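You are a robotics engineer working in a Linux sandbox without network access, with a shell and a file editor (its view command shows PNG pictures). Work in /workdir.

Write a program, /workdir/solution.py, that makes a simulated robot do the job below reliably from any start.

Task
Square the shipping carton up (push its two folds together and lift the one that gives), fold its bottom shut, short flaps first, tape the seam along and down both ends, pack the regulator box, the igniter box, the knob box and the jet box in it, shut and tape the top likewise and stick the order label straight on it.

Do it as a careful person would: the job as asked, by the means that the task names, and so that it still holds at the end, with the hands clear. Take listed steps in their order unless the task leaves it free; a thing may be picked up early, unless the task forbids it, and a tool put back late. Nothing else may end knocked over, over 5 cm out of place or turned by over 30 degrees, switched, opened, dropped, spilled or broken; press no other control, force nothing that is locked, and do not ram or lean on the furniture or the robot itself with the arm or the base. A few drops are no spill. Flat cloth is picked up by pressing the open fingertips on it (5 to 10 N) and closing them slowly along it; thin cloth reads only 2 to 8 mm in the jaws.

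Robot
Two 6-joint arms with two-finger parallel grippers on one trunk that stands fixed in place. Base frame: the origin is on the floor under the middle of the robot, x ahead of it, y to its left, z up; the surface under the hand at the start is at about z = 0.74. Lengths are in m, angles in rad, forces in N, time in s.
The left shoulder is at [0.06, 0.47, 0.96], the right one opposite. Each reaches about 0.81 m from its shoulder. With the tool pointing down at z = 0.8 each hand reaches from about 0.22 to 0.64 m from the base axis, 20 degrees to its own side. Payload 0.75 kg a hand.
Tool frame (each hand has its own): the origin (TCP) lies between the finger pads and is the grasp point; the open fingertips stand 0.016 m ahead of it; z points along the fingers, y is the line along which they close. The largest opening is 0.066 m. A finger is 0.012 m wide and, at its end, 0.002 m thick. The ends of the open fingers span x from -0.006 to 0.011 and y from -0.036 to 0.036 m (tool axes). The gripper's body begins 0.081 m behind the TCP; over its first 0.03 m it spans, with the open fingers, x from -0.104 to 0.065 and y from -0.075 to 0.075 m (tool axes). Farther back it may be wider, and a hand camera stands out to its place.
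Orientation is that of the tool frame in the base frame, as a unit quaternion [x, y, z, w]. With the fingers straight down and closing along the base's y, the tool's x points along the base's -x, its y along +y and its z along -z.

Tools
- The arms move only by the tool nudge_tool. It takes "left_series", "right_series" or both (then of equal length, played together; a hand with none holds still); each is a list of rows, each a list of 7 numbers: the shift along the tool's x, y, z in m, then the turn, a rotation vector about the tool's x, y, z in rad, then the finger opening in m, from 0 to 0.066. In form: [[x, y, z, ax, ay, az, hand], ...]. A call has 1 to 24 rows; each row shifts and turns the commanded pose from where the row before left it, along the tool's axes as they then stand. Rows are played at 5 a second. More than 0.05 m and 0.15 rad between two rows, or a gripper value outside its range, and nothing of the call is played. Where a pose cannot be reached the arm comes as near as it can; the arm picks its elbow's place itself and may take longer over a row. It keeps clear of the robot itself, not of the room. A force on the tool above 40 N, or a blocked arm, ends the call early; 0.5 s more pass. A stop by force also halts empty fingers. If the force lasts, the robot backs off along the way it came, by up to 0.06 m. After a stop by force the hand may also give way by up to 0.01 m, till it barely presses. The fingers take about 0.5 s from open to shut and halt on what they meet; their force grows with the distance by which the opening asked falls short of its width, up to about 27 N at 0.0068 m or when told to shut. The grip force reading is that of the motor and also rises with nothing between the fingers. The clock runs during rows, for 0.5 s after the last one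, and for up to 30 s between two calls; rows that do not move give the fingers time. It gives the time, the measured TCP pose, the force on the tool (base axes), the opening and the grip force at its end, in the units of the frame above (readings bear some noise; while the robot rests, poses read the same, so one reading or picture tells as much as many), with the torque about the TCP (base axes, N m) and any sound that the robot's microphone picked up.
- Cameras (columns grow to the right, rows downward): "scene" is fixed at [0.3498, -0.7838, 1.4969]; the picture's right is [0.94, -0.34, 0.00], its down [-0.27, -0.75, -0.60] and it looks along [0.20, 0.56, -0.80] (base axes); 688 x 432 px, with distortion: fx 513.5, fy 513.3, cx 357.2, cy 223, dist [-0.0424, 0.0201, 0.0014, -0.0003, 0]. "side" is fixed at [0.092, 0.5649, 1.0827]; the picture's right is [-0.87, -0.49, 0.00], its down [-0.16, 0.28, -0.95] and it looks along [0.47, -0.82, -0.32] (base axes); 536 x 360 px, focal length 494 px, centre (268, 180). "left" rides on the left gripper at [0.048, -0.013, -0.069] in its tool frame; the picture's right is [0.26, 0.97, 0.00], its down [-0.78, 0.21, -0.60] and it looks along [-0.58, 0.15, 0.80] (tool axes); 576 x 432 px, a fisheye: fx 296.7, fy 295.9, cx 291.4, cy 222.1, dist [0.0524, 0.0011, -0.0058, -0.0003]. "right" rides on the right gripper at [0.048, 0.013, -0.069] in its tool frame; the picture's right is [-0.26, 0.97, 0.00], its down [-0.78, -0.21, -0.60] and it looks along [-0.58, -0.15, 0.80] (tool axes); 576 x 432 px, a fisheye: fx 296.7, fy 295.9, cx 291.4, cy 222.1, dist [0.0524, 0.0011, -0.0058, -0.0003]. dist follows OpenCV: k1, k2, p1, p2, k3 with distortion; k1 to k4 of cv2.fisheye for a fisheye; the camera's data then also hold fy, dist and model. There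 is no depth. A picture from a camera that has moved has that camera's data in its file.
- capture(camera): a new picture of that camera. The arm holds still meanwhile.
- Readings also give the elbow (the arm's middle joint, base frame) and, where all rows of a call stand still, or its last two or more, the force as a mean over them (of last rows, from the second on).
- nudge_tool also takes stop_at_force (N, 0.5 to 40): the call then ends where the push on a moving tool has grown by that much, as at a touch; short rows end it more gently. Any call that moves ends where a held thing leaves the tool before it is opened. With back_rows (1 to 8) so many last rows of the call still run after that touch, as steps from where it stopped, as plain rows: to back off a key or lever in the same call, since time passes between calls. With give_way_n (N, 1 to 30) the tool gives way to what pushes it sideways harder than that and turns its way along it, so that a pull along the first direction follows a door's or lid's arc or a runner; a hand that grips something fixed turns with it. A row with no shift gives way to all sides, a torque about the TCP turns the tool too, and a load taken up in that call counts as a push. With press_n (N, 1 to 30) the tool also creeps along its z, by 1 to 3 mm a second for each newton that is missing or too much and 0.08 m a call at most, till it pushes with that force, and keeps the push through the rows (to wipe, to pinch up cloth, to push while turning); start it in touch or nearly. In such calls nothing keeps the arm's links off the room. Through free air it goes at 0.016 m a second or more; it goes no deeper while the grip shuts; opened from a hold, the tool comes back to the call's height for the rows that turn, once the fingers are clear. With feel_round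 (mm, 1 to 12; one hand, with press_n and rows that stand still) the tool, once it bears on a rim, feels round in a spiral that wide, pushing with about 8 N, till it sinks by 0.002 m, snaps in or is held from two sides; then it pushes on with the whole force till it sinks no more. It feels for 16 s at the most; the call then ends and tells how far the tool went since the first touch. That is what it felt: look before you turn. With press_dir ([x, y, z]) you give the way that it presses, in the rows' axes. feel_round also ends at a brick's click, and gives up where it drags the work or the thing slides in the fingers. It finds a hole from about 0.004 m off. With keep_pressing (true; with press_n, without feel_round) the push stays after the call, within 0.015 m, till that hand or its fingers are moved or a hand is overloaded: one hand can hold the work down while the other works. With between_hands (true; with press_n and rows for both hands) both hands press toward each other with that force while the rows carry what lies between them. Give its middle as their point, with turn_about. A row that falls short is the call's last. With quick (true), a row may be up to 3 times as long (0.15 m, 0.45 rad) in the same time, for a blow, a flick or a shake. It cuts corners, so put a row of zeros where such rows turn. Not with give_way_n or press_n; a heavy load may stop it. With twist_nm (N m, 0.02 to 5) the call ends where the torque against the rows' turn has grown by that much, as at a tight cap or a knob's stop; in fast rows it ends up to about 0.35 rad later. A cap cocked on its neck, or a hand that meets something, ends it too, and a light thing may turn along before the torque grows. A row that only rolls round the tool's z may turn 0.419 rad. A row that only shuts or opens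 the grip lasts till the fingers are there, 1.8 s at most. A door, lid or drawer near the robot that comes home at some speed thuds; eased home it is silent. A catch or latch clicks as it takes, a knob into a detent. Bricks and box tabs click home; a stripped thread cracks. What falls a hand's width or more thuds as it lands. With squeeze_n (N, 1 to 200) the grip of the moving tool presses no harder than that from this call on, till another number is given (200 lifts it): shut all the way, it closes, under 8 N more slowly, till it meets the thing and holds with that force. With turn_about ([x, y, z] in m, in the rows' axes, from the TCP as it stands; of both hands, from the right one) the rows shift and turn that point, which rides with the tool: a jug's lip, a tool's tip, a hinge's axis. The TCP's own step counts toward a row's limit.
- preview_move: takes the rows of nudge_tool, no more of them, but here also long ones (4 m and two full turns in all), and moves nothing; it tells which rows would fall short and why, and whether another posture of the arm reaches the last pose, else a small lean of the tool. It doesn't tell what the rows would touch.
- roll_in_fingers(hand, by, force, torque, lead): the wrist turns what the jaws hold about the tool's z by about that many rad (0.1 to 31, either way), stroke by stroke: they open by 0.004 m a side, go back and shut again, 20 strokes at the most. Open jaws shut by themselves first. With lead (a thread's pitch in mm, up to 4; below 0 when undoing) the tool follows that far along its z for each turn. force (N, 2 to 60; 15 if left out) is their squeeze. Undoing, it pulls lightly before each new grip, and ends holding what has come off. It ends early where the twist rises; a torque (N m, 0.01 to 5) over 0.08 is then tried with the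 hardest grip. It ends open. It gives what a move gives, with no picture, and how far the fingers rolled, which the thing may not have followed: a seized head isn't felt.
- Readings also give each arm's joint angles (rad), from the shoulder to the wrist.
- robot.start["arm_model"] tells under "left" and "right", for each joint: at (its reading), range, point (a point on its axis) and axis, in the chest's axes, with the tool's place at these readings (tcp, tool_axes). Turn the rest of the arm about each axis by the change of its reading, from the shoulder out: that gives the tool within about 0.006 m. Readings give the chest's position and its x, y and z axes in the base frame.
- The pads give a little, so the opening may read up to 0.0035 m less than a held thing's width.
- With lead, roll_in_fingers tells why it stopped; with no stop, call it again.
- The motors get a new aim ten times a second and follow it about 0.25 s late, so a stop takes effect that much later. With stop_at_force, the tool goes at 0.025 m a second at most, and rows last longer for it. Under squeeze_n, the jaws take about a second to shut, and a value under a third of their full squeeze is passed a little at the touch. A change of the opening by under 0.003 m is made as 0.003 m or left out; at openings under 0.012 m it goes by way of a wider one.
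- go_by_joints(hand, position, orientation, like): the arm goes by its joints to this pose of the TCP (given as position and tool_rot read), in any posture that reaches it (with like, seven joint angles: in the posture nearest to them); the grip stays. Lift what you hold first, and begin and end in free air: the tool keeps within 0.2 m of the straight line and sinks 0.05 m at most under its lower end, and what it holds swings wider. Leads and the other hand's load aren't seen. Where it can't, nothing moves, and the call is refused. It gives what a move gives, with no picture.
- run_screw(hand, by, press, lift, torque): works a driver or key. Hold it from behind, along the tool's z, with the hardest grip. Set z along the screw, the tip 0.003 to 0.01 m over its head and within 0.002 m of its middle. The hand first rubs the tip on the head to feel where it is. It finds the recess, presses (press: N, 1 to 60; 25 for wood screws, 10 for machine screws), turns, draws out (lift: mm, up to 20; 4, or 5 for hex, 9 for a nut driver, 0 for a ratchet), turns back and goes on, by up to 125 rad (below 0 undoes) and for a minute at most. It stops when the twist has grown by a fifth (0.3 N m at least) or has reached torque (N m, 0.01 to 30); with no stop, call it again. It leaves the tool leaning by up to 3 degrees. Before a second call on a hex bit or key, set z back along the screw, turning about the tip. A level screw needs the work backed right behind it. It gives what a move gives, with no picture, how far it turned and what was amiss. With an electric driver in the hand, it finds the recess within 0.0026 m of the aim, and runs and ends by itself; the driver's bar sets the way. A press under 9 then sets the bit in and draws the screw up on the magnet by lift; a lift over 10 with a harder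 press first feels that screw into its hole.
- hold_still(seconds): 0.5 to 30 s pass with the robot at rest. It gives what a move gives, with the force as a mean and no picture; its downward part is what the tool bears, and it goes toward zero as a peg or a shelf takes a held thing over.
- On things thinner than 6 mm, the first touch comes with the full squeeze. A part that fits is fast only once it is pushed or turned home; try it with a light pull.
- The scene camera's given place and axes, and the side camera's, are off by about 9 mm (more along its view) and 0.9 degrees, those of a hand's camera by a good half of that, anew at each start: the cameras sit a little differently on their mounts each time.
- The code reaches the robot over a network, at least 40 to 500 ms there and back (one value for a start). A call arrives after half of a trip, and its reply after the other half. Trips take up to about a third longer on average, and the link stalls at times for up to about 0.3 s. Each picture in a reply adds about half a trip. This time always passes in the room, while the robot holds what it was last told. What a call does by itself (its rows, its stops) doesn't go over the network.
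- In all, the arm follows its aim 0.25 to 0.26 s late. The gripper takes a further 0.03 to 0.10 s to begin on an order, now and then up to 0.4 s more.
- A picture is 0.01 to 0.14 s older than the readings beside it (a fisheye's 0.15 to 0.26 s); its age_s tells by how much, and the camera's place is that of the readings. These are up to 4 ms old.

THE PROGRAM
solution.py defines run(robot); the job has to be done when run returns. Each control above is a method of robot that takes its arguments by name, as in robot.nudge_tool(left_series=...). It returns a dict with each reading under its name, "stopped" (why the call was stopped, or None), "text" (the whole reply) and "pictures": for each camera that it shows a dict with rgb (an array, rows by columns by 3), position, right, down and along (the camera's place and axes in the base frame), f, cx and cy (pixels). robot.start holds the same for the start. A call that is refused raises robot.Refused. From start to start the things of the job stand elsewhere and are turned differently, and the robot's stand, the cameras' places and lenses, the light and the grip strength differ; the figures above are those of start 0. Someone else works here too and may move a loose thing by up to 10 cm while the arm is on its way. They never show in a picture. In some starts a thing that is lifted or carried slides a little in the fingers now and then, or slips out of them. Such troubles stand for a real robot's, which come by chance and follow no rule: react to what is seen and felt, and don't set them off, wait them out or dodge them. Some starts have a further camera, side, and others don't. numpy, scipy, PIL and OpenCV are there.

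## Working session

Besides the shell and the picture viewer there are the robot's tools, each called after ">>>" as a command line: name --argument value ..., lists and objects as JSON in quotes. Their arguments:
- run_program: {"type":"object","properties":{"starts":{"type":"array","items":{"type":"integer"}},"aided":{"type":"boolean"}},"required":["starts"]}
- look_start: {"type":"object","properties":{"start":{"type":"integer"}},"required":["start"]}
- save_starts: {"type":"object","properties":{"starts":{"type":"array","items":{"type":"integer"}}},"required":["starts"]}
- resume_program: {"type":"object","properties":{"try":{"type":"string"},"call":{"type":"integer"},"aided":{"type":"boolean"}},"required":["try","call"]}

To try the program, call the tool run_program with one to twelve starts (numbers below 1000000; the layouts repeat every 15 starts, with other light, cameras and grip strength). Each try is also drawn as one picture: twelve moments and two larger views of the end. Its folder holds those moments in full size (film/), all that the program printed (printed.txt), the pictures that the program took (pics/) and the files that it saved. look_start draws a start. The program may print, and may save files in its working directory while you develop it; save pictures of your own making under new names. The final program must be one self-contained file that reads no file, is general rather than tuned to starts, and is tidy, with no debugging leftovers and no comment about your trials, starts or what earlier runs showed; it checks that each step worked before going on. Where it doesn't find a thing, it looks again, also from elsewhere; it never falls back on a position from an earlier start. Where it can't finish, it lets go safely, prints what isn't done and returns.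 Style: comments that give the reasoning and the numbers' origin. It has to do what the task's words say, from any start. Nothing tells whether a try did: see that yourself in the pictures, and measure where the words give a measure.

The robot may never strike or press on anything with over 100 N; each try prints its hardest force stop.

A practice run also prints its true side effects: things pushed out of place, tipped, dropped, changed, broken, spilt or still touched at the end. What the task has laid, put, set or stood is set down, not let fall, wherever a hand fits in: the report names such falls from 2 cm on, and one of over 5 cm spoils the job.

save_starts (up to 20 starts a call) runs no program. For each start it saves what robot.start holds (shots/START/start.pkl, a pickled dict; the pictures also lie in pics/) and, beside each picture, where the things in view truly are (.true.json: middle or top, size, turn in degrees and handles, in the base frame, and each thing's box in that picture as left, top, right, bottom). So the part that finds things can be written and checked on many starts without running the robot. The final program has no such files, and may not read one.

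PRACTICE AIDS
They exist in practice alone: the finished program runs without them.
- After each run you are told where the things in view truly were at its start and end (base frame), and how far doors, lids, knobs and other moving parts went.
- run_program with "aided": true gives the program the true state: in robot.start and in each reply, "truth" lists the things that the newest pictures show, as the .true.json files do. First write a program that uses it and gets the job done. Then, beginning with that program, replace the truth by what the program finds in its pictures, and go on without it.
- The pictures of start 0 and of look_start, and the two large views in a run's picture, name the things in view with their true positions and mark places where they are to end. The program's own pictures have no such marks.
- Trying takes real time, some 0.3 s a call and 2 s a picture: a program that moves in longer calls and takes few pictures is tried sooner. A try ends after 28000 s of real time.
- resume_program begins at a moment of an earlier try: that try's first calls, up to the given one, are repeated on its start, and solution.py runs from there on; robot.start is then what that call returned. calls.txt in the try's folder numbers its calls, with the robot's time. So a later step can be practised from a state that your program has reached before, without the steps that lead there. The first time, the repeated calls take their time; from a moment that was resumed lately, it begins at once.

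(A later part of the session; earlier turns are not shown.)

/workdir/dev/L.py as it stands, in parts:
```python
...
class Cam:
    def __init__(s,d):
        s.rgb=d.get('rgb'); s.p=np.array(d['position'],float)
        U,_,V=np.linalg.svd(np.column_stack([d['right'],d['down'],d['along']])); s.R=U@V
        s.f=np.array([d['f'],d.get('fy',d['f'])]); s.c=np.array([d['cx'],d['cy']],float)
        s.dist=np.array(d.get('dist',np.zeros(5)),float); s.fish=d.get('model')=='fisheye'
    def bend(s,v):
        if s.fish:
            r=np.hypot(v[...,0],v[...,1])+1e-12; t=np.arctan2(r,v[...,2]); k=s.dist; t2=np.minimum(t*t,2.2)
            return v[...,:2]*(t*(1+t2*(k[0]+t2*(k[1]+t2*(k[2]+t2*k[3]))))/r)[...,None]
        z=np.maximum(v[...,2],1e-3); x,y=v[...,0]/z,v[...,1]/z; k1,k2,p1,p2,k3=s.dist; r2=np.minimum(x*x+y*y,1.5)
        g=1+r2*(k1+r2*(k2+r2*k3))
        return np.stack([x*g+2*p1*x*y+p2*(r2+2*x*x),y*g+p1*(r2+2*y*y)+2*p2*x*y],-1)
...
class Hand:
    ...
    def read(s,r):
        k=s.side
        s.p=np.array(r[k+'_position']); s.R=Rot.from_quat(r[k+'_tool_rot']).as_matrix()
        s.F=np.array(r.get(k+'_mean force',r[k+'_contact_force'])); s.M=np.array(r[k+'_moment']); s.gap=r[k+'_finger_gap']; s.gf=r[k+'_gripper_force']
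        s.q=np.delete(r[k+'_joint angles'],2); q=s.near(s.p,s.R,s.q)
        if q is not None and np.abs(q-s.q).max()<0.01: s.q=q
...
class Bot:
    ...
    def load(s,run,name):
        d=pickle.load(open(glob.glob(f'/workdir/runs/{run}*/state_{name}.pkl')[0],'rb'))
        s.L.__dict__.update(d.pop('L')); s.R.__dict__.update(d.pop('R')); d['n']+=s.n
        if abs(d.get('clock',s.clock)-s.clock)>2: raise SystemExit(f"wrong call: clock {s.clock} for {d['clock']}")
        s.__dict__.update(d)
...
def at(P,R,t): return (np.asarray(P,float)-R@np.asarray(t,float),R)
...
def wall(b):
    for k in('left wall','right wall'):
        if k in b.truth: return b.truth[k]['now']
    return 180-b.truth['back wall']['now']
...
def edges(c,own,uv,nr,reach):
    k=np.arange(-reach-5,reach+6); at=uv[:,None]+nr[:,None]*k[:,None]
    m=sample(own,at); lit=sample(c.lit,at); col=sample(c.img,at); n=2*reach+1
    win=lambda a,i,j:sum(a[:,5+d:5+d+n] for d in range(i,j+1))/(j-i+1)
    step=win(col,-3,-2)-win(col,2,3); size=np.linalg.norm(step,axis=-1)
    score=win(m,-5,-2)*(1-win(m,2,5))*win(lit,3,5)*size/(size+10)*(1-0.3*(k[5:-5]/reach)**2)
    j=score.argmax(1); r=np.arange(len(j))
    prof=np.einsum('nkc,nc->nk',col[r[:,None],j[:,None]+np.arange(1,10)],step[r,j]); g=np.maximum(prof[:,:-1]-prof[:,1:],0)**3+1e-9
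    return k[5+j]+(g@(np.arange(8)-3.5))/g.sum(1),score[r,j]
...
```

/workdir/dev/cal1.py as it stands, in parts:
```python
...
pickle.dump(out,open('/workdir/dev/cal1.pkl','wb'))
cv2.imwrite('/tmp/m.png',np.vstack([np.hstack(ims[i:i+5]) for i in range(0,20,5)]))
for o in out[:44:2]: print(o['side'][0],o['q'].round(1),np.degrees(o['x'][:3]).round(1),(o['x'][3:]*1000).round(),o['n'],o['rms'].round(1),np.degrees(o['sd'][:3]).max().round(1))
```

```bash
mkdir -p /workdir/src; cd /workdir/src; cat > a_head.py <<'E'
"""Erect a shipping carton, tape its bottom, pack four boxes, tape its top and label it.

Lengths are in m. Angles are in degrees wherever a helper such as heading() or
turn() takes them; joint angles and rotation vectors are in rad.
"""
import re

import cv2
import numpy as np
from scipy.spatial.transform import Rotation
import pickle, glob, time, os, sys  #D
np.set_printoptions(precision=3, suppress=True, linewidth=200)  #D
LOG = []  #D
def log(*a):  #D
    if not LOG: LOG.append(open('log.txt', 'w'))  #D
    print(*a, file=LOG[0], flush=True)  #D

X, Y, Z = np.eye(3)
TABLE = 0.74


class Trouble(Exception):
    """A step cannot be done or did not work."""


# ---------------------------------------------------------------- geometry

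def unit(v):
    return np.asarray(v, float) / np.linalg.norm(v)


def cos(deg):
    return np.cos(np.radians(deg))


def sin(deg):
    return np.sin(np.radians(deg))


def heading(deg):
    return np.array([cos(deg), sin(deg), 0.0])


def bearing(v):
    return np.degrees(np.arctan2(v[1], v[0]))


def wrap(deg, period=360):
    return (deg + period / 2) % period - period / 2


def level(p, z=0.0):
    return np.array([p[0], p[1], z])


def left_of(v):
    return np.array([-v[1], v[0], 0.0])


def rot(w):
    return cv2.Rodrigues(np.asarray(w, float))[0]


def turn(axis, deg):
    return rot(axis * np.radians(deg))


def rotvec(R):
    return Rotation.from_matrix(R).as_rotvec()


def frame(along, closing):
    """Tool axes with the fingers pointing 'along' and shutting along 'closing'."""
    z = unit(along)
    y = unit(closing - z * (closing @ z))
    return np.column_stack([np.cross(y, z), y, z])


def tipped(point, R, across=0.0):
    """Tool pose that puts the fingertips' line (16 mm ahead of the TCP) at a point.

    'across' picks the spot on that line, measured along the tool's y."""
    return point - R @ [0, across, 0.016], R


def between(a, b, step=0.02, twist=0.09, count=None):
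    """Evenly spaced poses after pose a, up to pose b."""
    w = rotvec(a[1].T @ b[1])
    count = count or int(max(1, np.ceil(np.linalg.norm(b[0] - a[0]) / step), np.ceil(np.linalg.norm(w) / twist)))
    return [(a[0] + (b[0] - a[0]) * s, a[1] @ rot(w * s)) for s in np.arange(1, count + 1) / count]


def through(poses, step=0.02, twist=0.09):
    return [poses[0]] + [p for a, b in zip(poses, poses[1:]) for p in between(a, b, step, twist)]


def cuboid(low, high):
    """The six faces of a box, as corners (6, 4, 3)."""
    corners = np.array([[(low, high)[i >> k & 1][k] for k in range(3)] for i in range(8)], float)
    return corners[[[0, 1, 3, 2], [4, 5, 7, 6], [0, 1, 5, 4], [2, 3, 7, 6], [0, 2, 6, 4], [1, 3, 7, 5]]]


# -------------------------------------------------------------- kinematics
# Link lengths, the upper arm's bend and the joint ranges are those of
# robot.start["arm_model"]. The third of the seven joint readings never moves
# and is left out; the left arm mirrors the right one.

UPPER, FORE, HAND, BEND = 0.3058, 0.3000, 0.1997, 0.196
SHOULDER = {"left": np.array([0.06, 0.47, 0.96]), "right": np.array([0.06, -0.47, 0.96])}
MIRROR = {"left": np.array([-1, 1, 1, -1, 1, -1.0]), "right": np.ones(6)}
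RANGE = np.array([[-3.054, 3.054], [-1.815, 1.222], [0.035, 3.106], [-3.054, 3.054], [-1.833, 2.199], [-3.054, 3.054]])
FLANGE = np.column_stack([-Z, Y, X])


def links(side, q):
    """Elbow, wrist, TCP and tool axes at joint angles q."""
    q = q * MIRROR[side]
    R = rot(Z * q[0])
    elbow = SHOULDER[side] + R @ rot(Y * (q[1] + BEND))[:, 2] * UPPER
    R = R @ rot(Y * (q[1] + q[2] - np.pi / 2))
    wrist = elbow + R[:, 0] * FORE
    R = R @ rot(X * q[3]) @ rot(Y * q[4]) @ rot(X * q[5])
    return elbow, wrist, wrist + R[:, 0] * HAND, R @ FLANGE


def forward(side, q):
    return links(side, q)[2:]


def inverse(side, pose):
    """The elbow-up postures that reach a pose: none, or one for each way the wrist can bend."""
    w = pose[0] - pose[1][:, 2] * HAND - SHOULDER[side]
    d = np.linalg.norm(w)
    if not 0.1 < d < UPPER + FORE - 0.001:
        return []
    q1 = np.arctan2(w[1], w[0])
    q2 = np.arccos(w[2] / d) - np.arccos((UPPER**2 + d * d - FORE**2) / (2 * UPPER * d)) - BEND
    q3 = np.pi + BEND - np.arccos((UPPER**2 + FORE**2 - d * d) / (2 * UPPER * FORE))
    M = (rot(Z * q1) @ rot(Y * (q2 + q3 - np.pi / 2))).T @ pose[1] @ FLANGE.T
    found = [np.array([q1, q2, q3, np.arctan2(s * M[1, 0], -s * M[2, 0]), s * np.arccos(np.clip(M[0, 0], -1, 1)),
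                       np.arctan2(s * M[0, 1], s * M[0, 2])]) * MIRROR[side] for s in (1, -1)]
    return [q for q in found if np.all((q > RANGE[:, 0]) & (q < RANGE[:, 1]))]


def nearest(side, pose, q):
    return min(inverse(side, pose), key=lambda k: np.abs(k - q).sum(), default=None)


E
cat > b_vision.py <<'E'
# ------------------------------------------------------------------ vision
# Only the hand cameras are used: they can be put wherever the view is good.
# Each thing is a model of known size whose outline is fitted to colour edges.

def soft(x):
    return 1 / (1 + np.exp(-np.clip(x, -30, 30)))


def tones(rgb):
    """Log ratios R/G and G/B, which shade leaves alone, and the log brightness."""
    c = np.log(rgb + 4)
    return np.stack([c[..., 0] - c[..., 1], c[..., 1] - c[..., 2], c.max(-1)], -1)


def sample(image, pixels):
    """Interpolated values at any array of pixel places; zero outside the picture."""
    flat = pixels.reshape(-1, 2).astype(np.float32)
    grid = np.resize(flat, (len(flat) // 1000 + 1, 1000, 2))
    values = cv2.remap(image, grid, None, cv2.INTER_LINEAR).reshape(-1, *image.shape[2:])
    return values[:len(flat)].reshape(*pixels.shape[:-1], *image.shape[2:])


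def grid(xs, ys, z):
    return np.stack(np.broadcast_arrays(np.asarray(xs)[:, None], np.asarray(ys)[None, :], z), -1)


# Colours as log ratios (R/G, G/B) less those of the table top, which takes out the
# light and the camera's cast, each with the distance it may stray off that hue.
COLOURS = {"card": (0.18, 0.16, 0.07), "tape": (0.40, 0.50, 0.10), "paper": (-0.05, -0.18, 0.07),
           "blue": (-0.22, -0.50, 0.12), "red": (0.65, 0.07, 0.13), "green": (-0.36, 0.09, 0.12),
           "yellow": (0.12, 0.58, 0.10)}


class Shot:
    """A picture from a hand's fisheye camera, with the joint angles it was taken at."""

    def __init__(self, arm, picture):
        self.arm, self.q = arm, arm.q.copy()
        self.focal = np.array([picture["f"], picture["fy"]])
        self.centre = np.array([picture["cx"], picture["cy"]])
        self.dist = picture["dist"]
        U, _, V = np.linalg.svd(np.column_stack([picture[k] for k in ("right", "down", "along")]))
        p, R = forward(arm.side, self.q)
        self.mount = R.T @ (picture["position"] - p), R.T @ U @ V
        self.slack = np.zeros(3)
        self.rgb = cv2.GaussianBlur(picture["rgb"].astype(np.float32), (0, 0), 0.8)
        tone = tones(cv2.GaussianBlur(self.rgb, (0, 0), 0.8))
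        self.tone = tone - self.table_tone(tone).astype(np.float32)
        # The robot is nearly black: less than 0.4 of the table's brightness.
        self.lit = soft((self.tone[..., 2] + 0.9) / 0.08)
        self.maps = {}

    def table_tone(self, tone):
        """Tone of the table top, the brightest yellowish surface in the working area."""
        seen = sample(tone, self.pixels(grid(np.arange(0.31, 0.62, 0.005), np.arange(-0.6, 0.25, 0.005), TABLE)))
        seen = seen[seen[..., 2] > 3.5]
        known = self.arm.table_tone
        if known is not None:
            seen = seen[np.linalg.norm(seen[:, :2] - known[:2], axis=1) < 0.1]
            if len(seen) < 300:
                return np.append(known[:2], np.percentile(tone[..., 2], 95))
        if not len(seen):
            raise Trouble("the table is not in view")
        green = seen[:, 2] - np.maximum(seen[:, 0], 0)
        found = np.median(seen[green >= np.percentile(green, 85 if known is None else 50)], axis=0)
        if known is None:
            self.arm.table_tone = found
        return found

    def camera(self):
        """True place and axes of the camera, by the arm's calibration."""
        p, R = forward(self.arm.side, self.q + self.arm.offset)
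        error = self.arm.mount_error
        return p + R @ (self.mount[0] + error[3:]), rot(self.slack) @ R @ rot(error[:3]) @ self.mount[1]

    def bent(self, angle):
        k, a = self.dist, np.minimum(angle**2, 2.2)
        return angle * (1 + a * (k[0] + a * (k[1] + a * (k[2] + a * k[3]))))

    def pixels(self, points):
        p, R = self.camera()
        v = (points - p) @ R
        r = np.hypot(v[..., 0], v[..., 1]) + 1e-12
        return v[..., :2] * (self.bent(np.arctan2(r, v[..., 2])) / r)[..., None] * self.focal + self.centre

    def rays(self, pixels):
        m = (pixels - self.centre) / self.focal
        r = np.linalg.norm(m, axis=-1, keepdims=True) + 1e-12
        angles = np.linspace(0, 1.6, 200)
        a = np.interp(r, self.bent(angles), angles)
        return np.concatenate([m / r * np.sin(a), np.cos(a)], -1) @ self.camera()[1].T

    def colour(self, name):
        """For each pixel, how surely (0 to 1) it has this colour."""
        if name not in self.maps:
            a, b, bright = np.moveaxis(self.tone, -1, 0)
            if name == "table":
                like = soft((0.07 - np.hypot(a, b)) / 0.012) * soft((bright + 0.7) / 0.08)
            else:
                ca, cb, stray = COLOURS[name]
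                size = np.hypot(ca, cb)
                along, off = (a * ca + b * cb) / size**2, np.abs(a * cb - b * ca) / size
                floor = -0.45 if name == "paper" else -1.3
                like = (soft((along - 0.5) / 0.1) * soft((stray * (1 + 0.5 * np.maximum(along, 0)) - off) / 0.015)
                        * soft((bright - floor) / 0.08))
            self.maps[name] = like.astype(np.float32)
        return self.maps[name]

    def share(self, name, points):
        """Of those points that the robot does not hide: the share with this colour, and their count."""
        pixels = self.pixels(points)
        seen = sample(self.lit, pixels) > 0.5
        return (sample(self.colour(name), pixels)[seen] > 0.5).mean() if seen.any() else 0.0, seen.sum()

    def outline(self, thing, pose=None):
        """Which of a thing's edge points lie on its outline here, their pixels and outward normals."""
        rim = self.pixels(thing.rim(pose))
        mask = np.zeros(self.lit.shape, np.uint8)
        for face in np.round(np.clip(rim, -2000, 2000) * 8).astype(np.int32):
            cv2.fillPoly(mask, [face.reshape(-1, 2)], 255, shift=3)
        along = np.gradient(rim, axis=2)
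        normal = (along / (np.linalg.norm(along, axis=-1, keepdims=True) + 1e-9))[..., ::-1] * [1, -1]
        ahead, behind = sample(mask, rim + 2 * normal) > 127, sample(mask, rim - 2 * normal) > 127
        good = (ahead != behind) & (rim > 4).all(-1) & (rim < np.array(mask.shape[::-1]) - 5).all(-1)
        good[:, :, [0, -1]] = False
        index, rim = np.flatnonzero(good), rim.reshape(-1, 2)
        index = index[np.unique(np.round(rim[index] / 4), axis=0, return_index=True)[1]]
        return index, rim[index], np.where(ahead[..., None], -normal, normal).reshape(-1, 2)[index]

    def edges(self, thing, pixels, normals, reach):
        """Along each normal: the offset in pixels at which the thing's colour ends, and how clearly."""
        steps, rows = np.arange(-reach - 5, reach + 6), np.arange(len(pixels))
        line = pixels[:, None] + normals[:, None] * steps[:, None]
        own, rgb = sample(self.colour(thing.colour), line), sample(self.rgb, line)

        def mean(values, first, last):
            return np.mean([values[:, 5 + d:6 + d + 2 * reach] for d in range(first, last + 1)], axis=0)

        jump = mean(rgb, -3, -2) - mean(rgb, 2, 3)
        size = np.linalg.norm(jump, axis=-1)
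        score = mean(own, -4, -2) * (1 - mean(own, 2, 5)) * size / (size + 10) * (1 - 0.3 * (steps[5:-5] / reach)**2)
        if thing.colour != "paper":  # An edge against black is a finger, except on the black label feeder.
            score *= mean(sample(self.lit, line), 3, 5)
        best = score.argmax(1)
        profile = np.einsum("nkc,nc->nk", rgb[rows[:, None], best[:, None] + np.arange(1, 10)], jump[rows, best])
        slope = np.maximum(-np.diff(profile), 0)**3 + 1e-9
        return steps[5 + best] + slope @ (np.arange(8) - 3.5) / slope.sum(1), score[rows, best]


class Thing:
    """A model made of flat faces. Its pose is x, y, a heading in degrees and any further shape values."""

    def __init__(self, name, colour, shape, pose, z=TABLE, detail=12):
        self.name, self.colour, self.shape, self.z, self.detail = name, colour, shape, z, detail
        self.pose = np.array(pose, float)

    @property
    def centre(self):
        return level(self.pose, self.z)

    @property
    def axes(self):
        return turn(Z, self.pose[2])

    def faces(self, pose=None):
        pose = self.pose if pose is None else pose
        return self.shape(*pose[3:]) @ turn(Z, pose[2]).T + level(pose, self.z)

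    def rim(self, pose=None):
        faces, s = self.faces(pose), np.linspace(0, 1, self.detail)[:, None]
        return faces[:, :, None] * (1 - s) + np.roll(faces, -1, 1)[:, :, None] * s


def seek(shots, thing, span, swing, step):
    """Try poses within 'span' and 'swing' of the present one and keep the one whose outline
    has the thing's colour 'step' inside and another colour 'step' outside. Returns its score."""
    radius = np.linalg.norm(thing.shape(*thing.pose[3:])[..., :2], axis=-1).max()
    shifts = np.arange(-round(span / step), round(span / step) + 1) * step
    shifts = grid(shifts, shifts, 0).reshape(-1, 1, 3)
    best, start = (-1.0, thing.pose), thing.pose
    for angle in np.linspace(-swing, swing, 2 * int(np.ceil(np.radians(swing) * radius / step)) + 1):
        pose = start + np.eye(len(start))[2] * angle
        score = np.zeros(len(shifts))
        for shot in shots:
            index, pixels, normals = shot.outline(thing, pose)
            if len(index) < 8:
                continue
            thin = slice(None, None, len(index) // 60 + 1)
            points = thing.rim(pose).reshape(-1, 3)[index[thin]]
            out = shot.rays(pixels[thin] + normals[thin]) - shot.rays(pixels[thin])
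            out *= 0.8 * step / np.linalg.norm(out, axis=1, keepdims=True)
            inner, outer = shot.pixels(points - out + shifts), shot.pixels(points + out + shifts)
            own = shot.colour(thing.colour)
            other = (1 - own) * (1 if thing.colour == "paper" else shot.lit)
            score += (sample(own, inner) * sample(other, outer)).mean(1) * min(1, len(index) / 30)
        if score.max() > best[0]:
            best = score.max(), pose + np.pad(shifts[score.argmax(), 0, :2], (0, len(pose) - 2))
    thing.pose = best[1]
    return best[0]


def adjust(pairs, unknowns, reaches=(8, 4, 3)):
    """Move the unknowns until each thing's outline lies on the edges in its shots.

    pairs: (shot, thing). unknowns: (array to change in place, its likely value, its spread).
    Returns for each pair the count of points that fit and the count that the robot does not hide."""
    slots = [(array, i, np.broadcast_to(likely, array.shape)[i], np.broadcast_to(spread, array.shape)[i])
             for array, likely, spread in unknowns for i in range(len(array))]
    for reach in reaches:
        rows, misfit, tally = [np.eye(len(slots))], [[(a[i] - likely) / spread for a, i, likely, spread in slots]], []
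        for shot, thing in pairs:
            index, pixels, normals = shot.outline(thing)
            if len(index) < 8:
                tally.append((0, 0))
                continue
            offset, clear = shot.edges(thing, pixels, normals, reach)
            shown = sample(shot.lit, pixels - 3 * normals) > 0.5
            tally.append((((clear > 0.2) & (np.abs(offset) < 2)).sum(), shown.sum()))
            # Errors of neighbouring points go together, so each counts as good to 3 pixels only.
            weight = np.sqrt(clear * (clear > 0.2) / (1 + (3 * offset / reach)**2)) / 3
            slopes = np.zeros((len(index), len(slots)))
            for j, (array, i, _, spread) in enumerate(slots):
                if any(array is a for a in (thing.pose, shot.slack, shot.arm.offset, shot.arm.mount_error)):
                    array[i] += 1e-3 * spread
                    slopes[:, j] = ((shot.pixels(thing.rim().reshape(-1, 3)[index]) - pixels) * normals).sum(1) / 1e-3
                    array[i] -= 1e-3 * spread
            rows.append(slopes * weight[:, None])
            misfit.append(-offset * weight)
        change = np.linalg.lstsq(np.vstack(rows), -np.concatenate(misfit), rcond=None)[0]
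        for (array, i, _, spread), d in zip(slots, change):
            array[i] += d * spread
    return np.array(tally)


def loose(thing):
    """A thing's pose as an unknown for adjust(), hardly tied to its present value."""
    return thing.pose, thing.pose.copy(), [0.03, 0.03, 15, 8][:len(thing.pose)]


E
cat > c_models.py <<'E'
# ------------------------------------------------------- the things' shapes
# Half sizes of the carton: 0.24 x 0.17 inside, of 3.5 mm card. The long flaps hinge
# one thickness further out than the short ones, so that they close over them.

HALF_LONG, HALF_SHORT, CARD, FLAP = 0.12, 0.085, 0.0035, 0.085
HINGE_LONG, HINGE_SHORT = 0.0505, 0.047   # from the middle of the walls


def sleeve(angle, ends):
    """Faces of the carton's tube, whose short walls stand at 'angle' to the long ones.

    x runs along the long walls and z along the tube; the origin is its middle. For the lower
    and the upper end, 'ends' gives how far the (long, short) flaps are folded inward."""
    w = heading(angle) * HALF_SHORT
    corners = [X * HALF_LONG * i + w * j for i, j in ((-1, -1), (1, -1), (1, 1), (-1, 1))]
    faces = []
    for k in range(4):
        a, b = corners[k], corners[(k + 1) % 4]
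        along, hinge = unit(b - a), (HINGE_LONG, HINGE_SHORT)[k % 2]
        out = -left_of(along)
        for skin in (0, CARD):
            faces.append([p + out * skin + Z * hinge * s for p, s in ((a, -1), (b, -1), (b, 1), (a, 1))])
            for s, folds in zip((-1, 1), ends):
                fold = folds[k % 2]
                root = out * skin * cos(fold) + Z * s * (hinge + skin * sin(fold))
                tip = root + (Z * s * cos(fold) - out * sin(fold)) * FLAP
                c, d = a + along * 0.002, b - along * 0.002
                faces.append([c + root, d + root, d + tip, c + tip])
    return np.array(faces)


def lying(angle):
    """The tube on a long wall; the origin lies under the middle of that wall."""
    faces = sleeve(angle, ((0, 0), (0, 0))) + heading(angle) * HALF_SHORT + Y * CARD
    return faces[..., [0, 2, 1]]


def flat():
    """The flat carton: the folded tube gapes by 2 degrees."""
    return FLAT


FLAT = lying(2)
BOXES = {"regulator box": ("blue", (0.090, 0.055, 0.038)), "igniter box": ("red", (0.085, 0.045, 0.030)),
         "knob box": ("green", (0.052, 0.052, 0.038)), "jet box": ("yellow", (0.050, 0.040, 0.026))}


def box_shape(size):
    faces = cuboid((-size[0] / 2, -size[1] / 2, 0), (size[0] / 2, size[1] / 2, size[2]))
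    return lambda: faces


LABEL_HALF, LABEL_Z = np.array([0.057, 0.038]), 0.815


def label_shape():
    return np.array([[[i * LABEL_HALF[0], j * LABEL_HALF[1], 0] for i, j in ((-1, -1), (1, -1), (1, 1), (-1, 1))]])


E
cat > /workdir/dev/vt.py <<'E'
"""offline helpers"""
import sys,json,os
for f in ('a_head','b_vision','c_models'): exec(open(f'/workdir/src/{f}.py').read())
class FakeArm:
    def __init__(s,side): s.side=side; s.offset=np.zeros(6); s.mount_error=np.zeros(6); s.table_tone=None
def shot(arm,q,pic): arm.q=np.array(q); return Shot(arm,pic)
def draw(s,things,sc=0.48):
    im=np.clip(s.rgb[...,::-1],0,255).astype(np.uint8).copy()
    for t in things:
        i,px,nr=s.outline(t)
        if len(i)<8: continue
        off,cl=s.edges(t,px,nr,3)
        for a,g in zip(px,(cl>0.2)&(np.abs(off)<2)): cv2.circle(im,tuple(a.round().astype(int)),1,(0,255,0) if g else (255,0,255),-1)
    return cv2.resize(im,None,fx=sc,fy=sc,interpolation=cv2.INTER_AREA)
def sheet(ims,cols):
    ims=list(ims)
    while len(ims)%cols: ims.append(ims[0]*0)
    cv2.imwrite('/tmp/m.png',np.vstack([np.hstack(ims[i:i+cols]) for i in range(0,len(ims),cols)]))
E
cat > /workdir/dev/cal3.py <<'E'
exec(open('/workdir/dev/vt.py').read())
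old=pickle.load(open('/workdir/dev/cal1.pkl','rb')); rng=np.random.default_rng(0)
TASK={'left':[(np.array(p),frame(-Z+np.array(d),np.array(y))) for p,d,y in (((0.4,0.1,0.78),(0,0,0),Y),((0.4,0.25,0.78),(0,0,0),X),((0.4,-0.05,0.85),(0.6,-0.6,0),X+Y),((0.55,0.15,0.81),(4,0,0),Z))],
 'right':[(np.array(p),frame(-Z+np.array(d),np.array(y))) for p,d,y in (((0.43,-0.45,0.76),(0,0,0),Y),((0.5,-0.16,0.9),(0,0.4,0),Y),((0.55,-0.58,0.77),(0.6,0,0),Y),((0.35,-0.1,0.98),(0.6,0.6,0.6),X-Y))]}
for run in ('060_start8','060_start3','060_start20'):
  D=pickle.load(open(f'/workdir/runs/{run}/cal.pkl','rb')); T={t['name']:t for t in D['start']['truth']}; X0=[o['x'] for o in old if o['run']==run]
  O=np.array(T['shipping carton']['centre']); yaw=bearing(np.array(T['shipping carton back wall']['centre'])-T['shipping carton left wall']['centre'])
  A={k:FakeArm(k) for k in('left','right')}
  for k in A: shot(A[k],np.delete(D['start'][k+'_joint angles'],2),D['start']['pictures'][k])
  S=[shot(A[d['side']],d['q'],d['pic']) for d in D['data']]; ref=None
  for trial in range(4):
    t0=time.time(); idx=range(44) if trial==0 else np.r_[rng.choice(22,6,False),22+rng.choice(22,6,False)]
    car=Thing('carton','card',flat,[O[0],O[1],yaw],detail=24); things=[car]+[Thing(n,c,box_shape(s),[*T[n]['centre'][:2],T[n]['yaw']+90]) for n,(c,s) in BOXES.items()]
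    truth=[t.pose.copy() for t in things]; sh=[S[i] for i in idx]
    cal=[(a.offset,0,np.radians([0.7,0.5,0.5,2.5,2.5,2.5])) for a in A.values()]+[(a.mount_error,0,[0.008]*3+[0.0035]*3) for a in A.values()]
    if trial==0:
        for i in idx: S[i].slack[:]=X0[i][:3]
        for sp in (0.02,0.005,0.002): adjust([(s,car) for s in sh],cal+[(s.slack,0,sp) for s in sh],(12,8))
        for s in sh: s.slack[:]=0
    tally=adjust([(s,t) for s in sh for t in things],cal+[loose(t) for t in things],(6,4,3,3))
    poses=[forward(k,inverse(k,p)[0]+A[k].offset) for k in A for p in TASK[k]]
    if ref is None: ref=poses; print(run,[(np.degrees(a.offset).round(1),(a.mount_error[3:]*1000).round()) for a in A.values()]); sheet([draw(s,things,0.6) for s in sh[::6]],4)
    print('  ',*[((t.pose-p)*[1000,1000,1]).round(1) for t,p in zip(things,truth)],'fit',(tally[:,0].sum()/tally[:,1].sum()).round(2),'tcp',np.array([np.linalg.norm(a[0]-b[0])*1000 for a,b in zip(poses,ref)]).round(1),round(max(np.degrees(np.linalg.norm(rotvec(a[1].T@b[1]))) for a,b in zip(poses,ref)),1),round(time.time()-t0))
E
python3 /workdir/dev/cal3.py | sed 's/  */ /g'
```

```text
060_start8 [(array([-0.2, 0.4, -0.3, 0.9, -0.8, -3.8]), array([-4., 8., 8.])), (array([ 0.3, 0.7, -1.3, -0.3, 0.1, 1.7]), array([-1., -0., 2.]))]
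 [4. 0.1 0. ] [ 3.9 -1.5 0.8] [ 2.7 -1.3 0.1] [ 3.9 -1.1 -1.1] [ 3. -1.6 0.4] fit 0.81 tcp [0. 0. 0. 0. 0. 0. 0. 0.] 0.0 4
 [2.2 0.2 0.3] [ 2.7 -1.4 1.1] [ 0.7 -1.9 -0.6] [ 2.4 -1.5 -0.8] [ 0.5 -2. 1.5] fit 0.83 tcp [0.7 0.6 0.9 0.7 4.4 3. 4.5 7.9] 1.1 0
 [ 2.5 -0.4 0. ] [ 1.9 -1.8 0.7] [ 1.1 -1.6 -0.2] [ 1.9 -1.3 -0.8] [ 0.8 -7. 1.2] fit 0.8 tcp [1.2 1.2 1.4 1.1 3.2 2.1 3.3 5.3] 0.7 0
 [3.2 0.8 0. ] [ 3.2 -0.6 0.5] [ 2.6 -0.5 -0. ] [ 3.3 -0.1 -1.1] [3.3 0.8 0.1] fit 0.84 tcp [0.7 0.7 0.7 0.6 2.5 3.2 3. 3.3] 0.4 0
060_start3 [(array([ 1.3, 0.8, -0.5, -3.7, 1.6, 1.3]), array([ 1., -2., -2.])), (array([ 1.4, 0.2, -0. , -3. , 1.2, -1.1]), array([-2., -1., 2.]))]
 [-7.3 2.3 0.2] [-6.4 0.2 -0.4] [-6.2 0.8 0.6] [-6.6 0.8 0.4] [-7.7 0.3 1.6] fit 0.86 tcp [0. 0. 0. 0. 0. 0. 0. 0.] 0.0 4
 [-5.1 0.4 0.5] [-5.4 -3. -0.1] [-6.1 -3. 0.2] [-5.9 -1.8 0.1] [-7.1 -2.9 1. ] fit 0.83 tcp [2.5 2. 3.2 3.2 0.7 1.2 1. 1.6] 0.4 0
 [-5.5 3.3 0.6] [-5.9 0.2 -0.7] [-7.2 0.6 -0.2] [-6.4 2.9 1.9] [-9.5 1.3 -0. ] fit 0.85 tcp [2.7 2.3 3. 2.6 2.6 3.2 3.3 3. ] 0.5 1
 [-4.9 7.1 0.4] [-4.5 3.2 -0.5] [-6. 3.5 0.2] [-5. 5.1 0.2] [-7.2 4.3 0.6] fit 0.87 tcp [3.6 3.2 4.1 3.8 3.3 3.8 3.7 3.6] 0.5 1
060_start20 [(array([-0.2, 0.4, -0.2, 2.3, 1. , -2.8]), array([ 0., -3., -8.])), (array([ 0.2, 0.3, 0. , -1.5, 3.5, -0.2]), array([-3., 2., 0.]))]
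 [-10.9 -2. -0.4] [-8.3 -3.8 -0.7] [-7.6 -3.9 -0. ] [-9.7 -4.6 -0.9] [-8.6 -4.2 0.3] fit 0.82 tcp [0. 0. 0. 0. 0. 0. 0. 0.] 0.0 4
 [-12.4 -0.8 -0.3] [-9.6 -2.9 -0.6] [-8.4 -3. -0.1] [-11.2 -3.3 -0.6] [-10.1 -3.7 -0.6] fit 0.83 tcp [1.4 1.6 1.6 1.3 1.1 1.4 1.2 1. ] 0.2 1
 [-10.2 -3.4 -0.3] [-8.6 -5.3 -0.2] [-7.7 -5.7 0.2] [-8.3 -5.1 -2.9] [-8.8 -6.5 -0.4] fit 0.75 tcp [1.5 1.2 2.2 2.3 1.5 1.9 1.5 2.3] 0.4 0
 [-10.7 -0.4 -0.2] [-8.1 -3. -0.7] [-8.1 -2.8 -0.5] [-9.2 -2.1 -1. ] [-8.7 -2.3 0.6] fit 0.79 tcp [1.5 1.7 1.5 1.6 1.2 1.6 1.6 1.6] 0.2 1
```

```bash
cd /workdir; ls; ls src dev; wc -l src/* dev/*.py; cat src/a_head.py
```

```text
__pycache__
dev
pics
runs
shots
solution.py
src
start0
dev:
L.py
cal1.pkl
cal1.py
cal2.py
cal3.py
cam0.py
crop
e1.py
e10.py
e11.py
e12.py
e13.py
e14.py
e15.py
e16.py
e17.py
e18.py
e19.py
e2.py
e20.py
e21.py
e22.py
e23.py
e24.py
e25.py
e26.py
e27.py
e28.py
e29.py
e3.py
e30.py
e31.py
e32.py
e33.py
e34.py
e3b.py
e3c.py
e4.py
e5.py
e6.py
e7.py
e8.py
e9.py
gun0.py
lg
lib0.py
lib1.py
mk
mock.py
mont.py
pm
steps0.py
stow0.py
vis0.py
vt.py

src:
a_head.py
b_vision.py
c_models.py
   148 src/a_head.py
   239 src/b_vision.py
    59 src/c_models.py
   492 dev/L.py
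    26 dev/cal1.py
    31 dev/cal2.py
    23 dev/cal3.py
    32 dev/cam0.py
    32 dev/e1.py
    12 dev/e10.py
    31 dev/e11.py
    18 dev/e12.py
    10 dev/e13.py
    19 dev/e14.py
    22 dev/e15.py
    21 dev/e16.py
    21 dev/e17.py
    16 dev/e18.py
    38 dev/e19.py
    23 dev/e2.py
    16 dev/e20.py
    23 dev/e21.py
    12 dev/e22.py
    42 dev/e23.py
    15 dev/e24.py
    48 dev/e25.py
     7 dev/e26.py
    13 dev/e27.py
    27 dev/e28.py
    42 dev/e29.py
    19 dev/e3.py
    42 dev/e30.py
    15 dev/e31.py
    21 dev/e32.py
    18 dev/e33.py
    16 dev/e34.py
    18 dev/e3b.py
    21 dev/e3c.py
     9 dev/e4.py
    16 dev/e5.py
    11 dev/e6.py
    14 dev/e7.py
    10 dev/e8.py
    24 dev/e9.py
    24 dev/gun0.py
    47 dev/lib0.py
   212 dev/lib1.py
    33 dev/mock.py
    13 dev/mont.py
   130 dev/steps0.py
    11 dev/stow0.py
    47 dev/vis0.py
    18 dev/vt.py
  2347 total
"""Erect a shipping carton, tape its bottom, pack four boxes, tape its top and label it.

Lengths are in m. Angles are in degrees wherever a helper such as heading() or
turn() takes them; joint angles and rotation vectors are in rad.
"""
import re

import cv2
import numpy as np
from scipy.spatial.transform import Rotation
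import pickle, glob, time, os, sys  #D
np.set_printoptions(precision=3, suppress=True, linewidth=200)  #D
LOG = []  #D
def log(*a):  #D
    if not LOG: LOG.append(open('log.txt', 'w'))  #D
    print(*a, file=LOG[0], flush=True)  #D

X, Y, Z = np.eye(3)
TABLE = 0.74


class Trouble(Exception):
    """A step cannot be done or did not work."""


# ---------------------------------------------------------------- geometry

def unit(v):
    return np.asarray(v, float) / np.linalg.norm(v)


def cos(deg):
    return np.cos(np.radians(deg))


def sin(deg):
    return np.sin(np.radians(deg))


def heading(deg):
    return np.array([cos(deg), sin(deg), 0.0])


def bearing(v):
    return np.degrees(np.arctan2(v[1], v[0]))


def wrap(deg, period=360):
    return (deg + period / 2) % period - period / 2


def level(p, z=0.0):
    return np.array([p[0], p[1], z])


def left_of(v):
    return np.array([-v[1], v[0], 0.0])


def rot(w):
    return cv2.Rodrigues(np.asarray(w, float))[0]


def turn(axis, deg):
    return rot(axis * np.radians(deg))


def rotvec(R):
    return Rotation.from_matrix(R).as_rotvec()


def frame(along, closing):
    """Tool axes with the fingers pointing 'along' and shutting along 'closing'."""
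    z = unit(along)
    y = unit(closing - z * (closing @ z))
    return np.column_stack([np.cross(y, z), y, z])


def tipped(point, R, across=0.0):
    """Tool pose that puts the fingertips' line (16 mm ahead of the TCP) at a point.

    'across' picks the spot on that line, measured along the tool's y."""
    return point - R @ [0, across, 0.016], R


def between(a, b, step=0.02, twist=0.09, count=None):
    """Evenly spaced poses after pose a, up to pose b."""
    w = rotvec(a[1].T @ b[1])
    count = count or int(max(1, np.ceil(np.linalg.norm(b[0] - a[0]) / step), np.ceil(np.linalg.norm(w) / twist)))
    return [(a[0] + (b[0] - a[0]) * s, a[1] @ rot(w * s)) for s in np.arange(1, count + 1) / count]


def through(poses, step=0.02, twist=0.09):
    return [poses[0]] + [p for a, b in zip(poses, poses[1:]) for p in between(a, b, step, twist)]


def cuboid(low, high):
    """The six faces of a box, as corners (6, 4, 3)."""
    corners = np.array([[(low, high)[i >> k & 1][k] for k in range(3)] for i in range(8)], float)
    return corners[[[0, 1, 3, 2], [4, 5, 7, 6], [0, 1, 5, 4], [2, 3, 7, 6], [0, 2, 6, 4], [1, 3, 7, 5]]]


# -------------------------------------------------------------- kinematics
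# Link lengths, the upper arm's bend and the joint ranges are those of
# robot.start["arm_model"]. The third of the seven joint readings never moves
# and is left out; the left arm mirrors the right one.

UPPER, FORE, HAND, BEND = 0.3058, 0.3000, 0.1997, 0.196
SHOULDER = {"left": np.array([0.06, 0.47, 0.96]), "right": np.array([0.06, -0.47, 0.96])}
MIRROR = {"left": np.array([-1, 1, 1, -1, 1, -1.0]), "right": np.ones(6)}
RANGE = np.array([[-3.054, 3.054], [-1.815, 1.222], [0.035, 3.106], [-3.054, 3.054], [-1.833, 2.199], [-3.054, 3.054]])
FLANGE = np.column_stack([-Z, Y, X])


def links(side, q):
    """Elbow, wrist, TCP and tool axes at joint angles q."""
    q = q * MIRROR[side]
    R = rot(Z * q[0])
    elbow = SHOULDER[side] + R @ rot(Y * (q[1] + BEND))[:, 2] * UPPER
    R = R @ rot(Y * (q[1] + q[2] - np.pi / 2))
    wrist = elbow + R[:, 0] * FORE
    R = R @ rot(X * q[3]) @ rot(Y * q[4]) @ rot(X * q[5])
    return elbow, wrist, wrist + R[:, 0] * HAND, R @ FLANGE


def forward(side, q):
    return links(side, q)[2:]


def inverse(side, pose):
    """The elbow-up postures that reach a pose: none, or one for each way the wrist can bend."""
    w = pose[0] - pose[1][:, 2] * HAND - SHOULDER[side]
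    d = np.linalg.norm(w)
    if not 0.1 < d < UPPER + FORE - 0.001:
        return []
    q1 = np.arctan2(w[1], w[0])
    q2 = np.arccos(w[2] / d) - np.arccos((UPPER**2 + d * d - FORE**2) / (2 * UPPER * d)) - BEND
    q3 = np.pi + BEND - np.arccos((UPPER**2 + FORE**2 - d * d) / (2 * UPPER * FORE))
    M = (rot(Z * q1) @ rot(Y * (q2 + q3 - np.pi / 2))).T @ pose[1] @ FLANGE.T
    found = [np.array([q1, q2, q3, np.arctan2(s * M[1, 0], -s * M[2, 0]), s * np.arccos(np.clip(M[0, 0], -1, 1)),
                       np.arctan2(s * M[0, 1], s * M[0, 2])]) * MIRROR[side] for s in (1, -1)]
    return [q for q in found if np.all((q > RANGE[:, 0]) & (q < RANGE[:, 1]))]


def nearest(side, pose, q):
    return min(inverse(side, pose), key=lambda k: np.abs(k - q).sum(), default=None)
```

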